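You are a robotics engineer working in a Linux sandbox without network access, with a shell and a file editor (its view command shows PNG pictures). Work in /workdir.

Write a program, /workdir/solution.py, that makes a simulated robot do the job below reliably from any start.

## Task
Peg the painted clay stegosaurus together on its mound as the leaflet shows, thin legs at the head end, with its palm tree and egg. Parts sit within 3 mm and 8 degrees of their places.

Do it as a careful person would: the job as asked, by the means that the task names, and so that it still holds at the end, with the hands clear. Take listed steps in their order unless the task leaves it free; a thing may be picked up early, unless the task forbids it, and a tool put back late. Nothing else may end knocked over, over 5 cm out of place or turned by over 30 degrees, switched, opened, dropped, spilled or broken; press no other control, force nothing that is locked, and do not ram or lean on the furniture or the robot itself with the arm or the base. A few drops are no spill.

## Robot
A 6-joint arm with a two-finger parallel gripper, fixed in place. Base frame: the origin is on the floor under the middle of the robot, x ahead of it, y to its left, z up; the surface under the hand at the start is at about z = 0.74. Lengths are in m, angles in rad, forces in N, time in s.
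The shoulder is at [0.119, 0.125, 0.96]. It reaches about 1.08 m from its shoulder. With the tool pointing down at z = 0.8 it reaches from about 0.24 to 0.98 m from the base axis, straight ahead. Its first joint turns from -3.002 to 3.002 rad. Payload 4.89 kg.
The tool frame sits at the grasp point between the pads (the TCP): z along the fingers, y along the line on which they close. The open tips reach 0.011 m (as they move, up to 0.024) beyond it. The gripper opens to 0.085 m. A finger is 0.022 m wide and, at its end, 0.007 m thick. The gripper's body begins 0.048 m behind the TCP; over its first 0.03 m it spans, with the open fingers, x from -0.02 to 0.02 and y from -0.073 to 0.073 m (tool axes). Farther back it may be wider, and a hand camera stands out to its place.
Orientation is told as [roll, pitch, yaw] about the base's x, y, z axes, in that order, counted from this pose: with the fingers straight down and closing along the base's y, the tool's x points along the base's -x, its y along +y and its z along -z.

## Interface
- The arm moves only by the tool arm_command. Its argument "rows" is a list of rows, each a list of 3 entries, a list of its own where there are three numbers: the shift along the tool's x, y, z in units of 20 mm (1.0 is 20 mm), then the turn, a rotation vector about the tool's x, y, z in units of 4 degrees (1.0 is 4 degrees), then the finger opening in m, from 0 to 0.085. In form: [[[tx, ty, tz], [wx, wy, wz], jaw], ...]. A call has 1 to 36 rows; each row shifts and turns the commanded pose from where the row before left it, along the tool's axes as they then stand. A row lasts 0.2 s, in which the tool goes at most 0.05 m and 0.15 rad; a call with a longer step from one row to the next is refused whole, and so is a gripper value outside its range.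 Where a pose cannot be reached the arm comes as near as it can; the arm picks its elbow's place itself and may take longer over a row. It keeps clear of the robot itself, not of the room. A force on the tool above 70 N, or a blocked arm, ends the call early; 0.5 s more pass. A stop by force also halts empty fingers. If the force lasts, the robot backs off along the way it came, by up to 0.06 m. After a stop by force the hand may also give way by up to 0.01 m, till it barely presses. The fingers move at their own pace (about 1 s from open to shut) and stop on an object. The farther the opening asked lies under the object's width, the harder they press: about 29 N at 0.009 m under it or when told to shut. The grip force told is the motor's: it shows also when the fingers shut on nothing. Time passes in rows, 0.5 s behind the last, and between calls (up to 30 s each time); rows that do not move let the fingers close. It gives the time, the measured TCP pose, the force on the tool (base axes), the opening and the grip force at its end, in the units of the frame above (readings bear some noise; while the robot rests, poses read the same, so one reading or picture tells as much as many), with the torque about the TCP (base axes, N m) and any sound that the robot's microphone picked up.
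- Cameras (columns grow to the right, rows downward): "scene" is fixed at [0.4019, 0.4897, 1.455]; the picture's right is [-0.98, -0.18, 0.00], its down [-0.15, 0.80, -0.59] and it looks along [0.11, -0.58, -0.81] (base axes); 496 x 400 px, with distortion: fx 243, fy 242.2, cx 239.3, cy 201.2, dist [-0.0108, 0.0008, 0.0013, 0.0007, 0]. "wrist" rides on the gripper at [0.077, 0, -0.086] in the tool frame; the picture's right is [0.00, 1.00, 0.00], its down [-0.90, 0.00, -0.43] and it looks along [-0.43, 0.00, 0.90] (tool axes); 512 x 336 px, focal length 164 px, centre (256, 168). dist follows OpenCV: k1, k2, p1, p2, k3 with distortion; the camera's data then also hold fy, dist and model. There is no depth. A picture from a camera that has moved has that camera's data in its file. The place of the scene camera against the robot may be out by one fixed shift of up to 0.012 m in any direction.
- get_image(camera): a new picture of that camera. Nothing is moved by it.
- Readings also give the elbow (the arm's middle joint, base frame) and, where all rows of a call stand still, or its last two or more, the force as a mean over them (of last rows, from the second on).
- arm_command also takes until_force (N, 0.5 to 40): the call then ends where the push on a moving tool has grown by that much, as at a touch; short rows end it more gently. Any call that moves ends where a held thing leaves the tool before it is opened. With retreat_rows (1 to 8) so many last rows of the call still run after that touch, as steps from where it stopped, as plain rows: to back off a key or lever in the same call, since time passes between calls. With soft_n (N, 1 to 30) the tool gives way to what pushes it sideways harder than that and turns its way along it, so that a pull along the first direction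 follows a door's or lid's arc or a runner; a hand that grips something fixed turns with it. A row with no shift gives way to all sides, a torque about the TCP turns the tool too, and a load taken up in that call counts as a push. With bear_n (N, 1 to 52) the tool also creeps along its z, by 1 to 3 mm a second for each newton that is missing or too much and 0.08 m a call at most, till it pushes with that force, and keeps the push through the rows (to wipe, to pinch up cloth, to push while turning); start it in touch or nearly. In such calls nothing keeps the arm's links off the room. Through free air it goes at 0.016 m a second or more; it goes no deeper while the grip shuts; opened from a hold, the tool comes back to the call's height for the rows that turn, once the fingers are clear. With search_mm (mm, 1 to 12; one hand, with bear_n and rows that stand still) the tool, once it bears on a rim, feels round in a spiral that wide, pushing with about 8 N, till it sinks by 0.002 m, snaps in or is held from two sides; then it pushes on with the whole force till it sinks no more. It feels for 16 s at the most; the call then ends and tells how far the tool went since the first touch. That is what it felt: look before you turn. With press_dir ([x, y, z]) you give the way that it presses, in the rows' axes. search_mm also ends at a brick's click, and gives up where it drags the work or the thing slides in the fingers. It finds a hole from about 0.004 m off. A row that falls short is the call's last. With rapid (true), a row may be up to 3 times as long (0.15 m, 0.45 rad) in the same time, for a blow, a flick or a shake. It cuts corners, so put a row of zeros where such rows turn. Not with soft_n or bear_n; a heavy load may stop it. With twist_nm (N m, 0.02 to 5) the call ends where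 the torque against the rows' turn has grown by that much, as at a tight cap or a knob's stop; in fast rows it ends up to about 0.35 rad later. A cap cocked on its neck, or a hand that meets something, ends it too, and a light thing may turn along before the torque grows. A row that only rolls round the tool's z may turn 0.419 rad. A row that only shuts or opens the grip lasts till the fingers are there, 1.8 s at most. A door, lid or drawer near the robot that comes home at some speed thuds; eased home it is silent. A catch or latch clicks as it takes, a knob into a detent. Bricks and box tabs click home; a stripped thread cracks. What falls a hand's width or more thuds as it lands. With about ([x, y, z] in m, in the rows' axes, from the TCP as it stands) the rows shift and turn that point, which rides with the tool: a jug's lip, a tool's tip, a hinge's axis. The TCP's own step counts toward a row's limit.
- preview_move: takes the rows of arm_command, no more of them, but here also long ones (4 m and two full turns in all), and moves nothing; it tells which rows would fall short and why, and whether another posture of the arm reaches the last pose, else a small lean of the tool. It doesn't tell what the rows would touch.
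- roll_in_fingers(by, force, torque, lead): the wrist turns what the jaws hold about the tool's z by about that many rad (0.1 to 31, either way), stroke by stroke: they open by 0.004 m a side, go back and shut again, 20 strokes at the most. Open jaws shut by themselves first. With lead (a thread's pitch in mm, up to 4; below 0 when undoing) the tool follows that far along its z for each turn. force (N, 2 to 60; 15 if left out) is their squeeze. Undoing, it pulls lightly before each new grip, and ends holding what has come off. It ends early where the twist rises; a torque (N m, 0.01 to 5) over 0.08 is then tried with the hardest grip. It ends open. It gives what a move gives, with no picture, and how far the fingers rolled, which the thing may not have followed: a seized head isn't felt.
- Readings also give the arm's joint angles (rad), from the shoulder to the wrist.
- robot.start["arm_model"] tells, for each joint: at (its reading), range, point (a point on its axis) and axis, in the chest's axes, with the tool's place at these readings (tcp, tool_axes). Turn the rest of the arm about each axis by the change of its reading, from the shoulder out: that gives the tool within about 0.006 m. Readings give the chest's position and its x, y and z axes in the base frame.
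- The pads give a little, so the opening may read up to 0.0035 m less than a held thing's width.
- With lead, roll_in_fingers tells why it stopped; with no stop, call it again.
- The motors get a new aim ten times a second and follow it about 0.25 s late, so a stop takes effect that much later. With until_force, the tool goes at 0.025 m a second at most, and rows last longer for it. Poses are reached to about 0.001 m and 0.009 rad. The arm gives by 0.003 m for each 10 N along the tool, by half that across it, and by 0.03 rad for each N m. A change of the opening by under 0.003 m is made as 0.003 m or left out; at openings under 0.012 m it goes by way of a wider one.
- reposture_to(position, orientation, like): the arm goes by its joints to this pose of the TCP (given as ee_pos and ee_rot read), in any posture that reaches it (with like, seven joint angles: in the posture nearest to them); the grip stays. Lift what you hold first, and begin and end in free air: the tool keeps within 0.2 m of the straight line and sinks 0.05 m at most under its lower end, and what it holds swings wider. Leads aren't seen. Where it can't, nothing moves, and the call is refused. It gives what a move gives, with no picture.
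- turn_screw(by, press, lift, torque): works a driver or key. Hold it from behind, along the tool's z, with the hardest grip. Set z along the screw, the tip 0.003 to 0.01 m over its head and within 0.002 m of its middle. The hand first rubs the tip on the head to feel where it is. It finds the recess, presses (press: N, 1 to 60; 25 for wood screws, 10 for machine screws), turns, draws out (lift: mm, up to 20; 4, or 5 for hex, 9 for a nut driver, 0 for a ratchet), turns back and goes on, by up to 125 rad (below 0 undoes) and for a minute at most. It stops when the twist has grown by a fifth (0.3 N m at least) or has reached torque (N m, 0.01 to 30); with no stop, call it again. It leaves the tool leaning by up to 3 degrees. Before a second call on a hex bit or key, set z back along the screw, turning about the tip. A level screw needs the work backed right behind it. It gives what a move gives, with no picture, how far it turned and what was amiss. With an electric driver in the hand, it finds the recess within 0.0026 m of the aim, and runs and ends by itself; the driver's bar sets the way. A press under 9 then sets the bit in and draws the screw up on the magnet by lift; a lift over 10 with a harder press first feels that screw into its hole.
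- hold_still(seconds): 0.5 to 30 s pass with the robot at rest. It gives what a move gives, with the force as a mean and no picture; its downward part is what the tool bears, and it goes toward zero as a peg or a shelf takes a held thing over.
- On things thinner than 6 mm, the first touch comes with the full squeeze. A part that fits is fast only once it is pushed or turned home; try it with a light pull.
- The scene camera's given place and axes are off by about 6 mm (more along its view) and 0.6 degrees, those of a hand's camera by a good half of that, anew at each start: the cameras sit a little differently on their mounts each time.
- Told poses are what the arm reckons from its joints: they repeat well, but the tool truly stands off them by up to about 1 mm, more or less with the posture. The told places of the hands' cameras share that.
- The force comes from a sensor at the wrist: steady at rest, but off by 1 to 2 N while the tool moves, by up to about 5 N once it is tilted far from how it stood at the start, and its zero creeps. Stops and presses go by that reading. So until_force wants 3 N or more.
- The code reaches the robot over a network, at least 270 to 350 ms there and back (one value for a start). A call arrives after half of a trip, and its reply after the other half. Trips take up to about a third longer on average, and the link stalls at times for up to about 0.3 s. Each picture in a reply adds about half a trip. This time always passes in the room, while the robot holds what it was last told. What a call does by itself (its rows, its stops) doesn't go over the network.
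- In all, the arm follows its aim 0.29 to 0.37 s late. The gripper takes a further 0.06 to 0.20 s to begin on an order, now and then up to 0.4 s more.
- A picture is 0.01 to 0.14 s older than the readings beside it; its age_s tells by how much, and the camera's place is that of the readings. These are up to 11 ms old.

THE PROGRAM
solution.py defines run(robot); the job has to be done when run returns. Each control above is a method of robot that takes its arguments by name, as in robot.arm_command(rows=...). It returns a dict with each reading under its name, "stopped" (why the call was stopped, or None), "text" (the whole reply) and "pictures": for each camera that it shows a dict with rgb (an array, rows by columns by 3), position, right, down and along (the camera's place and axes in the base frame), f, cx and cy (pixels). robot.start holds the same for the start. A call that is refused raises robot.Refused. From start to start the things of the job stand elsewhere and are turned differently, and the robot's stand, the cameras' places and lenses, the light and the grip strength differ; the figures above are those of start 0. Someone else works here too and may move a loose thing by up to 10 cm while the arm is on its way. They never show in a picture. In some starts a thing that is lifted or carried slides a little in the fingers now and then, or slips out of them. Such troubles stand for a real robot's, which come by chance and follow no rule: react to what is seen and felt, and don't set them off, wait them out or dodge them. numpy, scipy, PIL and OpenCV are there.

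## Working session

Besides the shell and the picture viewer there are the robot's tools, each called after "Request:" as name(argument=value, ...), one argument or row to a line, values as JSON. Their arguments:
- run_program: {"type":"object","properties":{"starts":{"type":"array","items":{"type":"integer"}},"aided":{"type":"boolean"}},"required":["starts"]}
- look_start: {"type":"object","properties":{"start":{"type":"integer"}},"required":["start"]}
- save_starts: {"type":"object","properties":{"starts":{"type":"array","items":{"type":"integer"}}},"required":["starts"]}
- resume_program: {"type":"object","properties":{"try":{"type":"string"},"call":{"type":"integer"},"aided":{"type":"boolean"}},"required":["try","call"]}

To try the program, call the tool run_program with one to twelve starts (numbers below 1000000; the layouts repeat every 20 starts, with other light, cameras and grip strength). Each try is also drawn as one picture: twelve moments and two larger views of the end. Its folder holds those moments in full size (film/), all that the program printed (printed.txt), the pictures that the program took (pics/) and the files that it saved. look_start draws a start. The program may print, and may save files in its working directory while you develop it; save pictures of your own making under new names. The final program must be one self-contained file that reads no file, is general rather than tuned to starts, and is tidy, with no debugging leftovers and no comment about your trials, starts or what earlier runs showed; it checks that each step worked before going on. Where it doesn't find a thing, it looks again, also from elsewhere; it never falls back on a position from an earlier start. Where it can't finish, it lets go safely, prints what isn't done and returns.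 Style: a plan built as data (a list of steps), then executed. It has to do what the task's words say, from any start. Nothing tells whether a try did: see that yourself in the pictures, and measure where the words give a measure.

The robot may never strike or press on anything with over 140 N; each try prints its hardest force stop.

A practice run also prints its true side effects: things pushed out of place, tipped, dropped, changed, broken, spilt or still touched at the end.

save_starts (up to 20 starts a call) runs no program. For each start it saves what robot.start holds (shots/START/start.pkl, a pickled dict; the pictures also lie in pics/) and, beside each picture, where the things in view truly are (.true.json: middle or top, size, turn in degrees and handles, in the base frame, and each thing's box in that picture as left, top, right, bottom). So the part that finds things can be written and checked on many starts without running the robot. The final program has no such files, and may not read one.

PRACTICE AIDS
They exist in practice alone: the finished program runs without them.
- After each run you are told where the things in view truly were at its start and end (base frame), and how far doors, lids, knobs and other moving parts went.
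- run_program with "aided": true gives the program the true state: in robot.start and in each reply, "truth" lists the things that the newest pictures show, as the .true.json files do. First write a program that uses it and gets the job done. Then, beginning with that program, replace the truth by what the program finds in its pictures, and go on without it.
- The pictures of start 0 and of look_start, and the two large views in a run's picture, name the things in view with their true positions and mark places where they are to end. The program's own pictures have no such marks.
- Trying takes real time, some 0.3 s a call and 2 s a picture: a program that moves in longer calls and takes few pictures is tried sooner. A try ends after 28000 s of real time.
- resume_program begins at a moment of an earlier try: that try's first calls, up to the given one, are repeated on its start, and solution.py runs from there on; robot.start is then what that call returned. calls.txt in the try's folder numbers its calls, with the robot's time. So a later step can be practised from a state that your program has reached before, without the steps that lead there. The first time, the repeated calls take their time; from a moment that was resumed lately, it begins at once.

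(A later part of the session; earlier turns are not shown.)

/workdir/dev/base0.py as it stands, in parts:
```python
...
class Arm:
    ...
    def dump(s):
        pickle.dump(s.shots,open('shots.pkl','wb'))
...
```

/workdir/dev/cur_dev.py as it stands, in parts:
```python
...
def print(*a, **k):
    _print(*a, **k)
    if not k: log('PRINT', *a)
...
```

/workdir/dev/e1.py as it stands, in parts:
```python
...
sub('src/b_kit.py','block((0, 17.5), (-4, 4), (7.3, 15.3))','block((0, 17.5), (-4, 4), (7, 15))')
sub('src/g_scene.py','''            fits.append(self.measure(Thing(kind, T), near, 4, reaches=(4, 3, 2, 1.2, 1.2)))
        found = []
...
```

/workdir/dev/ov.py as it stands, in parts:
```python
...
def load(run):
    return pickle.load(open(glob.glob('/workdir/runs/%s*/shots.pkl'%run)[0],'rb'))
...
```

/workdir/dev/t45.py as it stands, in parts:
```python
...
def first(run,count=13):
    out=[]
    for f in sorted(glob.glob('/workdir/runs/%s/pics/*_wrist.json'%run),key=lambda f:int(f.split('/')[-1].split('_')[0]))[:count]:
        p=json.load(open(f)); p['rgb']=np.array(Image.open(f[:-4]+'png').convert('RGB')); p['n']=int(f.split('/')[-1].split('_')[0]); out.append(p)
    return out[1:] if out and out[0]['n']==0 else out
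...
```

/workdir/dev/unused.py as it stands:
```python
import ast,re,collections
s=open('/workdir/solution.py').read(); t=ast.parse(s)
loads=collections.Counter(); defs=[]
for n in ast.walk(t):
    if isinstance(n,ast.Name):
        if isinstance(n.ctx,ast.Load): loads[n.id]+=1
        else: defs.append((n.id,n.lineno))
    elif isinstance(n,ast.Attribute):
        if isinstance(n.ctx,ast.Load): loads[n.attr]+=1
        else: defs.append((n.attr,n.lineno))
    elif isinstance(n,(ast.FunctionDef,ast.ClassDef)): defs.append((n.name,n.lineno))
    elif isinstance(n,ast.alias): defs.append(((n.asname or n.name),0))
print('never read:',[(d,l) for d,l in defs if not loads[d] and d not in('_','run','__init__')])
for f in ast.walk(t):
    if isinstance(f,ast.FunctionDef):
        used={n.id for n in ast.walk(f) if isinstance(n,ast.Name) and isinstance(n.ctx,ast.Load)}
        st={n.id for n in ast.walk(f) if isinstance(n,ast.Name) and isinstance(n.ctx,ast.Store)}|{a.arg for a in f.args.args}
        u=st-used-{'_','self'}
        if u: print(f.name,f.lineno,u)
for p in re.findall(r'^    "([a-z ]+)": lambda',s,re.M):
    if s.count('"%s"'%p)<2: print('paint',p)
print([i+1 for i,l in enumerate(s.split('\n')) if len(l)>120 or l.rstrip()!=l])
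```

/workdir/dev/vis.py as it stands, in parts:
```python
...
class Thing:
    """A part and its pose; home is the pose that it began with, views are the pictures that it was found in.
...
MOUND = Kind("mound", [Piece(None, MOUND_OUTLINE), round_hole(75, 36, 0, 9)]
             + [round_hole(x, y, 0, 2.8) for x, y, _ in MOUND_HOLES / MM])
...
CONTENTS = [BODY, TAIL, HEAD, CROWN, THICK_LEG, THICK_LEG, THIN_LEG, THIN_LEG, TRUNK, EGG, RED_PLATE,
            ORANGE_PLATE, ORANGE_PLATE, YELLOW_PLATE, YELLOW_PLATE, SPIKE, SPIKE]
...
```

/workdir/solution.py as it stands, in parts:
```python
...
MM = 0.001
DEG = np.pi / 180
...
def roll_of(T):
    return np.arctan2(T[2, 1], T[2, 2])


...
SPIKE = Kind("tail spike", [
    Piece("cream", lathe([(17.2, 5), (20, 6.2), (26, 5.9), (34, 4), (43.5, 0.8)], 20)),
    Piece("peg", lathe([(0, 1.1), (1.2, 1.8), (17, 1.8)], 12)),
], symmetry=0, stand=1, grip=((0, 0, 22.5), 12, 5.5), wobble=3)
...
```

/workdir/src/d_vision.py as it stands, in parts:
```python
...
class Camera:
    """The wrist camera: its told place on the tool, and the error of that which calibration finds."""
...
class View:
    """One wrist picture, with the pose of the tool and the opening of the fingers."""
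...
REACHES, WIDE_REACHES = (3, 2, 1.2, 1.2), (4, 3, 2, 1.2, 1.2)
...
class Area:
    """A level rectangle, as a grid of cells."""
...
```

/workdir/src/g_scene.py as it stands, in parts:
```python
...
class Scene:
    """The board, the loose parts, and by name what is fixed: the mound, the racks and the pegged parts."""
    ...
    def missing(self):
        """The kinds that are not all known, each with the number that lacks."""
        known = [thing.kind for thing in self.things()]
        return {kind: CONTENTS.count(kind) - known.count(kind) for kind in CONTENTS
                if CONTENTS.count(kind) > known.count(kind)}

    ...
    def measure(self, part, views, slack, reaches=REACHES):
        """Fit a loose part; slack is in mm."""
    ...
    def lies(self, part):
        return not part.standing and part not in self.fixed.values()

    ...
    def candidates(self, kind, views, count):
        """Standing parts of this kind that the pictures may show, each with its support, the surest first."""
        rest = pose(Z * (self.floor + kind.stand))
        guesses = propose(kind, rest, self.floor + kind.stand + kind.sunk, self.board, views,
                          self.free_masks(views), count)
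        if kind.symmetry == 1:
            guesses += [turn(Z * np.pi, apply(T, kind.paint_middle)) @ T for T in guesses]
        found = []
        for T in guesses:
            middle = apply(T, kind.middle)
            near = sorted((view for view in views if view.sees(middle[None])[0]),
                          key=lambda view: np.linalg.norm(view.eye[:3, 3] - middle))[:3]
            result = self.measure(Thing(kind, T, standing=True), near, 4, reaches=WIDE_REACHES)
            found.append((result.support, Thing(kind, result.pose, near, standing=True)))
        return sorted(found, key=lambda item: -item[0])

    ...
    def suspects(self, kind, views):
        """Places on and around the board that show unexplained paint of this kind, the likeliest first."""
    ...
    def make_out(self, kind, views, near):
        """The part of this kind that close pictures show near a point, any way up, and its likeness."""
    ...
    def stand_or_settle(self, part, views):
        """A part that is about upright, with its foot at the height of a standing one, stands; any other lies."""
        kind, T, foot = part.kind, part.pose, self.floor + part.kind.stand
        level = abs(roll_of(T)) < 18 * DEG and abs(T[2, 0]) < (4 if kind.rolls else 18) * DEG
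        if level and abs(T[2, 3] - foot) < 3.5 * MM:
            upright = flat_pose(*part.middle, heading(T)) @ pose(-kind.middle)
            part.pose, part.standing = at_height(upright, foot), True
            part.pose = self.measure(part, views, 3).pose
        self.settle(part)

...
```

View /workdir/v/a.png

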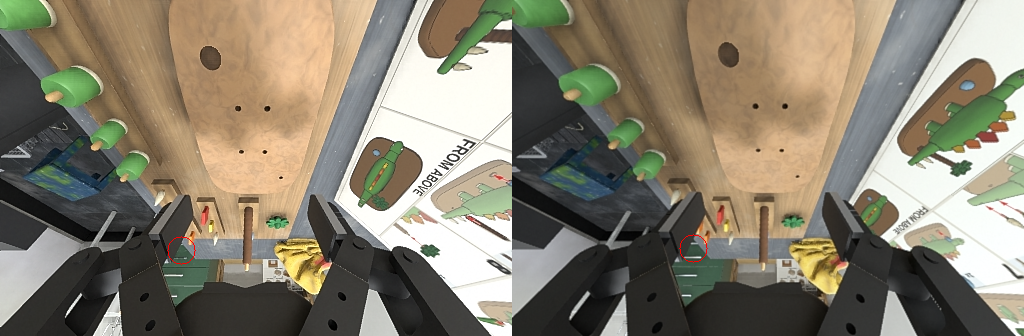

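```bash
cd /workdir && python - <<'E'
def rep(path,old,new):
    s=open(path).read(); assert s.count(old)==1,(path,old); open(path,'w').write(s.replace(old,new))
rep('src/g_scene.py','''            result = self.measure(Thing(kind, T, standing=True), near, 4, reaches=WIDE_REACHES)
            found.append((result.support, Thing(kind, result.pose, near, standing=True)))
''','''            if len(near) > 1:
                result = self.measure(Thing(kind, T, standing=True), near, 4, reaches=WIDE_REACHES)
                found.append((result.support, Thing(kind, result.pose, near, standing=True)))
''')
rep('src/g_scene.py','''"""Standing parts of this kind that the pictures may show, each with its support, the surest first."""''','''"""Standing parts of this kind that two or more pictures may show, each with its support, the surest first."""''')
E
bash dev/lib.sh; cd dev && cat > t52.py <<'E'
# make_out on every logged close look-around (fallen or moved parts), old against new
import pickle,glob,sys,importlib,numpy as np
m=importlib.import_module(sys.argv[1]); globals().update(vars(m))
K={k.name:k for k in CONTENTS}; R={}
for f in sorted(glob.glob('/workdir/runs/*/shots.pkl')):
    run=f.split('/')[-2]
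    if int(run[:3])<15: continue
    S=pickle.load(open(f,'rb')); i=0
    while i<len(S)-3:
        g=S[i:i+3]
        if all(isinstance(s,dict) and 'look_around' in ' '.join(s.get('who',[])) or ('<listcomp>' in ' '.join(s.get('who',[])) and 'look_around' in ' '.join(s['who'])) for s in g) and g[0]['scene']:
            s=g[0]; cam=Camera(s['cam'][0]); cam.error=s['cam'][1]; cam.tint=s['cam'][2]
            V=[View(x['pic'],cam,x['w']) for x in g]
            sc=Scene(Area(*s['scene']['board'])); sc.loose=[Thing(K[n],T,standing=True) for n,T in s['scene']['loose']]
            sc.fixed={n:Thing(K.get(kn,MOUND),T) for n,(kn,T) in s['scene']['placed'].items() if kn!='rack'}
            for kind in list(sc.missing())[:1]:
                for place in sc.suspects(kind,V)[:1]:
                    score,p=sc.make_out(kind,V,place)
                    if p is not None:
                        key=kind.name.split()[-1]; c=[t for x in g for t in (x['truth'] or []) if key in t['name'] and not(key=='tail' and 'spike' in t['name'])]
                        t=min(c,key=lambda t:np.linalg.norm(np.array(t['centre'])-p.middle)) if c else None
                        R[run,i]=(kind.name,float(score),p.standing,p.pose,p.middle,t)
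            i+=3
        else: i+=1
pickle.dump(R,open('/tmp/%s.mo'%sys.argv[1],'wb')); print(len(R))
E
export OMP_NUM_THREADS=1 OPENBLAS_NUM_THREADS=1; python t52.py vis_old > /tmp/o.txt 2>&1 & python t52.py vis; wait; cat /tmp/o.txt; python - <<'E'
import pickle,numpy as np
A=pickle.load(open('/tmp/vis_old.mo','rb')); B=pickle.load(open('/tmp/vis.mo','rb')); same=0
for k in sorted(set(A)|set(B)):
    a,b=A.get(k),B.get(k)
    if a and b and a[2]==b[2] and np.linalg.norm(a[4]-b[4])<.0007 and abs(a[3]-b[3])[:3,2].max()<.05: same+=1; continue
    f=lambda a:a and '%.2f standing=%s %s tilt %.0f'%(a[1],a[2],np.round(a[4]*1e3),np.degrees(np.arccos(np.clip(a[3][2,2],-1,1))))
    t=(a or b)[5]; print(k,(a or b)[0],'| old',f(a),'| new',f(b),'| true',t and (t['centre'],t['tilt']))
print('same',same,'; new standing but truly tilted:',[(k,b[0],b[5]['tilt']) for k,b in B.items() if b[2] and b[1]>.6 and b[5] and b[5]['tilt']>10])
E
```

```text
Still running in the background as job /tmp/bash_jobs.1000/3db7becfbbeb (pid 12084).
```

```bash
cat /tmp/bash_jobs.1000/3db7becfbbeb/stdout | cut -c1-230 | tail -30; tail -5 /tmp/bash_jobs.1000/3db7becfbbeb/stderr
```

```text
131
131
('021_start12', 77) tail spike | old 0.86 standing=False [576.  -7. 774.] tilt 10 | new 0.86 standing=True [576.  -7. 775.] tilt 0 | true ([0.577, -0.007, 0.774], 8)
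('021_start2', 34) head | old 0.94 standing=False [632. 327. 765.] tilt 164 | new 0.94 standing=False [632. 327. 765.] tilt 167 | true ([0.633, 0.327, 0.763], 153)
('021_start8', 97) palm crown | old 0.96 standing=False [ 805. -102.  766.] tilt 5 | new 0.96 standing=True [ 806. -102.  765.] tilt 0 | true ([0.805, -0.102, 0.765], 0)
('022_start16', 146) tail spike | old 0.89 standing=False [580.  -7. 775.] tilt 7 | new 0.89 standing=True [580.  -7. 776.] tilt 0 | true ([0.579, -0.007, 0.774], 7)
('022_start16', 151) tail spike | old 0.86 standing=False [577.  -7. 775.] tilt 9 | new 0.86 standing=True [576.  -7. 776.] tilt 0 | true ([0.576, -0.007, 0.774], 9)
('023_start44', 77) palm crown | old 0.97 standing=False [792. -61. 765.] tilt 5 | new 0.97 standing=True [792. -61. 765.] tilt 0 | true ([0.791, -0.061, 0.765], 0)
('024_start3', 71) tail spike | old 0.88 standing=False [576.  -7. 774.] tilt 7 | new 0.88 standing=True [576.  -7. 775.] tilt 0 | true ([0.577, -0.006, 0.774], 6)
('024_start3', 76) tail spike | old 0.86 standing=False [576.  -6. 774.] tilt 7 | new 0.86 standing=True [576.  -5. 775.] tilt 0 | true ([0.576, -0.005, 0.774], 6)
same 123 ; new standing but truly tilted: []
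```

```bash
cd /workdir && for r in 021_start12 022_start16 024_start3; do echo "== $r"; grep -E "MADE OUT tail spike|>> (SET_UPRIGHT|PUT_BACK|SET_DOWN)|SIGHT spike|PRINT|===== (inner|outer|egg)|OFF .*spike" runs/$r/log.txt | awk '/===== inner/{f=1} f' | sed -E 's/np\.float64//g; s/near \[[^]]*\] //; s/\| as gripped.*//; s/cpu [0-9.]+//; s/array//' | cut -c1-150 | awk '/===== egg/{exit} {print}' | head -16; done
```

```text
== 021_start12
===== inner tail spike 
PRINT inner tail spike: the tail spike slipped out
   MADE OUT tail spike score 0.91 (([642.,   8., 758.]), 'roll 179', '', 'spike true-believed [ 0.5  0.  -0.1] yaw -52.0 (35.5) tilt 93 (90.0)') 
  >> SET_UPRIGHT 
  >> SET_DOWN 
   MADE OUT tail spike score 0.92 (([618., 365., 758.]), 'roll -1', '', 'spike true-believed [ 0.8 -0.1 -0.1] yaw -44.0 (-137.0) tilt 93 (90.0)') 
  >> SET_UPRIGHT 
   SIGHT spike true-believed [ 0.5 -0.7 -0.4] yaw -23.0 (-76.7) tilt 3 (0.2) 
   MADE OUT tail spike score 0.86 (([576.,  -6., 774.]), 'roll -8', '', 'spike true-believed [ 0.9 -0.5  0.4] yaw -20.0 (159.4) tilt 8 (9.1)') 
  >> SET_UPRIGHT 
   SIGHT spike true-believed [0.4 0.3 1. ] yaw -50.0 (129.5) tilt 4 (4.1) 
   MADE OUT tail spike score 0.90 (([577.,  -5., 775.]), 'roll -0', 'standing', 'spike true-believed [ 0.9 -0.5 -0.7] yaw -46.0 (-0.0) tilt 0 (0.0)') 
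   SIGHT spike true-believed [ 0.5 -1.3  0.2] yaw -46.0 (0.1) tilt 1 (1.7) 
   OFF inner tail spike 1 0.2
===== outer tail spike 
   SIGHT spike true-believed [ 0.6 -0.   0.6] yaw -90.0 (0.3) tilt 1 (1.9) 
== 022_start16
===== inner tail spike 
   SIGHT spike true-believed [ 0.3 -0.7 -1.2] yaw -90.0 (-0.0) tilt 1 (1.8) 
   OFF inner tail spike 1 1.0
===== outer tail spike 
PRINT outer tail spike: the tail spike slipped out
   MADE OUT tail spike score 0.10 (([836., -23., 760.]), 'roll 0', '', 'spike true-believed [-94.   22.   72.3] yaw -88.0 (91.9) tilt 4 (80.0)') 
   MADE OUT tail spike score 0.12 (([ 843., -173.,  760.]), 'roll 0', '', 'spike true-believed [-163.8  -13.3    0.5] yaw -93.0 (103.5) tilt 109 (90.0
PRINT outer tail spike: the arm was stopped on its way
   MADE OUT tail spike score 0.85 (([ 680., -186.,  762.]), 'roll -180', '', 'spike true-believed [-0.6  0.1 -1.5] yaw -93.0 (178.9) tilt 109 (110.0)'
  >> SET_UPRIGHT 
  >> SET_DOWN 
   MADE OUT tail spike score 0.89 (([616., 330., 760.]), 'roll 177', '', 'spike true-believed [-1.3  0.  -1.5] yaw -87.0 (-178.9) tilt 93 (90.0)') 
  >> SET_UPRIGHT 
   SIGHT spike true-believed [-0.7  0.5 -0.6] yaw -120.0 (1.2) tilt 3 (3.0) 
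   SIGHT spike true-believed [ 0.4  0.4 -0.6] yaw -121.0 (0.5) tilt 6 (0.8) 
   SIGHT spike true-believed [ 0.5  0.8 -0.3] yaw -121.0 (0.4) tilt 7 (0.7) 
== 024_start3
===== inner tail spike 
   SIGHT spike true-believed [ 0.1 -0.2 -0.5] yaw -90.0 (-0.5) tilt 4 (4.1) 
   SIGHT spike true-believed [-0.5  0.3 -0.4] yaw -89.0 (0.6) tilt 1 (2.1) 
   SIGHT spike true-believed [-0.2  0.2 -0.4] yaw -89.0 (0.6) tilt 2 (0.1) 
   SIGHT spike true-believed [ 0.1 -0.2 -0.5] yaw -89.0 (0.6) tilt 1 (0.9) 
  >> PUT_BACK 
   SIGHT spike true-believed [-1.4  0.6  0.8] yaw -90.0 (0.0) tilt 1 (1.7) 
PRINT inner tail spike: the inner tail spike would not go in
   MADE OUT tail spike score 0.88 (([576.,  -7., 774.]), 'roll -7', '', 'spike true-believed [ 0.5  0.7 -0.2] yaw -89.0 (136.8) tilt 6 (6.9)') 
  >> SET_UPRIGHT 
   SIGHT spike true-believed [ 0.3  0.6 -0.3] yaw -119.0 (107.2) tilt 1 (1.4) 
   MADE OUT tail spike score 0.87 (([576.,  -6., 774.]), 'roll -4', '', 'spike true-believed [-0.1  0.6 -0.2] yaw -123.0 (22.7) tilt 6 (6.7)') 
  >> SET_UPRIGHT 
   SIGHT spike true-believed [ 0.2  0.7 -0.7] yaw -93.0 (52.7) tilt 1 (0.8) 
   MADE OUT tail spike score 0.87 (([578.,  -6., 775.]), 'roll -0', 'standing', 'spike true-believed [ 0.3  0.9 -1.4] yaw -93.0 (-0.0) tilt 0 (0.0)') 
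   SIGHT spike true-believed [-0.5 -0.3 -1.2] yaw -93.0 (-0.8) tilt 4 (5.2) 
```

```bash
cd /workdir && python - <<'E'
def rep(path,old,new):
    s=open(path).read(); assert s.count(old)==1,(path,old); open(path,'w').write(s.replace(old,new))
rep('src/g_scene.py','''        """A part that is about upright, with its foot at the height of a standing one, stands; any other lies."""
''','''        """A part that is about upright, with its foot at the height of a standing one, stands; any other lies.

        A spike can truly lean in its hole, and then has to be stood up anew.
        """
''')
rep('src/g_scene.py','''        level = abs(roll_of(T)) < 18 * DEG and abs(T[2, 0]) < (4 if kind.rolls else 18) * DEG
        if level and abs(T[2, 3] - foot) < 3.5 * MM:
''','''        roll, pitch = (18, 4) if kind.rolls else (3, 3) if kind is SPIKE else (18, 18)
        if abs(roll_of(T)) < roll * DEG and abs(T[2, 0]) < pitch * DEG and abs(T[2, 3] - foot) < 3.5 * MM:
''')
E
bash dev/lib.sh && bash dev/build.sh final && python dev/unused.py && python -m py_compile solution.py && diff dev/final_039.py solution.py; cp solution.py dev/final_041.py; cp -r src dev/src_041
cd dev && timeout 500 python t14.py 015_start36 2>&1 | tail -3 | cut -c1-160
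```

```text
2100 solution.py
never read: []
[]
385,386c385,388
<     "orange": lambda a, b, v: (ramp(a + b, 0.72, 0.97) * ramp(a - 0.36 * b, 0, 0.08)
<                                * ramp(1.6 * b - a, 0, 0.15) * ramp(v, 60, 100)),
---
>     "amber": lambda a, b, v: ramp(a + b, 0.72, 0.97) * ramp(a - 0.36 * b, 0, 0.08) * ramp(v, 60, 100),
>     "lit amber": lambda a, b, v: ramp(b, 0.39, 0.48) * ramp(a - 0.2 * b, 0, 0.05) * ramp(v, 235, 250),
>     "orange": lambda a, b, v: (np.maximum(PAINTS["amber"](a, b, v), PAINTS["lit amber"](a, b, v))
>                                * ramp(1.6 * b - a, 0, 0.15)),
1230c1232
<         """Standing parts of this kind that the pictures may show, each with its support, the surest first."""
---
>         """Standing parts of this kind that two or more pictures may show, each with its support, the surest first."""
1241,1242c1243,1245
<             result = self.measure(Thing(kind, T, standing=True), near, 4, reaches=WIDE_REACHES)
<             found.append((result.support, Thing(kind, result.pose, near, standing=True)))
---
>             if len(near) > 1:
>                 result = self.measure(Thing(kind, T, standing=True), near, 4, reaches=WIDE_REACHES)
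>                 found.append((result.support, Thing(kind, result.pose, near, standing=True)))
1315,1316c1318,1320
<             part = self.with_true_roll(part, views)
<         self.settle(part)
---
>             part.pose, part.standing = self.true_roll(part, views), False
>         if not part.standing:
>             self.stand_or_settle(part, views)
1319c1323,1336
<     def with_true_roll(self, part, views):
---
>     def stand_or_settle(self, part, views):
>         """A part that is about upright, with its foot at the height of a standing one, stands; any other lies.
> 
>         A spike can truly lean in its hole, and then has to be stood up anew.
>         """
>         kind, T, foot = part.kind, part.pose, self.floor + part.kind.stand
>         roll, pitch = (18, 4) if kind.rolls else (3, 3) if kind is SPIKE else (18, 18)
>         if abs(roll_of(T)) < roll * DEG and abs(T[2, 0]) < pitch * DEG and abs(T[2, 3] - foot) < 3.5 * MM:
>             upright = flat_pose(*part.middle, heading(T)) @ pose(-kind.middle)
>             part.pose, part.standing = at_height(upright, foot), True
>             part.pose = self.measure(part, views, 3).pose
>         self.settle(part)
> 
>     def true_roll(self, part, views):
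1325,1330c1342
<         T = min(fits, key=lambda one: one.misfit + (0.3 * eyes_missed(one.pose, views) if kind is HEAD else 0)).pose
<         if abs(roll_of(T)) > 18 * DEG or abs(T[2, 0]) > 4 * DEG or abs(T[2, 3] - self.floor) > 3.5 * MM:
<             return Thing(kind, T, views)
<         part = Thing(kind, flat_pose(*T[:2, 3], self.floor, heading(T)), views, standing=True)
<         part.pose = self.measure(part, views, 3).pose
<         return part
---
>         return min(fits, key=lambda one: one.misfit + (0.3 * eyes_missed(one.pose, views) if kind is HEAD else 0)).pose
egg                  yaw  -15> -15 lean [  0. -16.] gaps there [5.04 2.51] here [32.84  2.93] 4.8s skew 0
palm trunk           yaw    0>   0 lean [0. 0.] gaps there [13.57 20.  ] here [ 6.34 20.  ] 0.9s skew 0
palm crown           yaw   -0>   0 lean [0. 0.] gaps there [28.98 25.74] here [31.3   8.36] 0.7s skew 0
```

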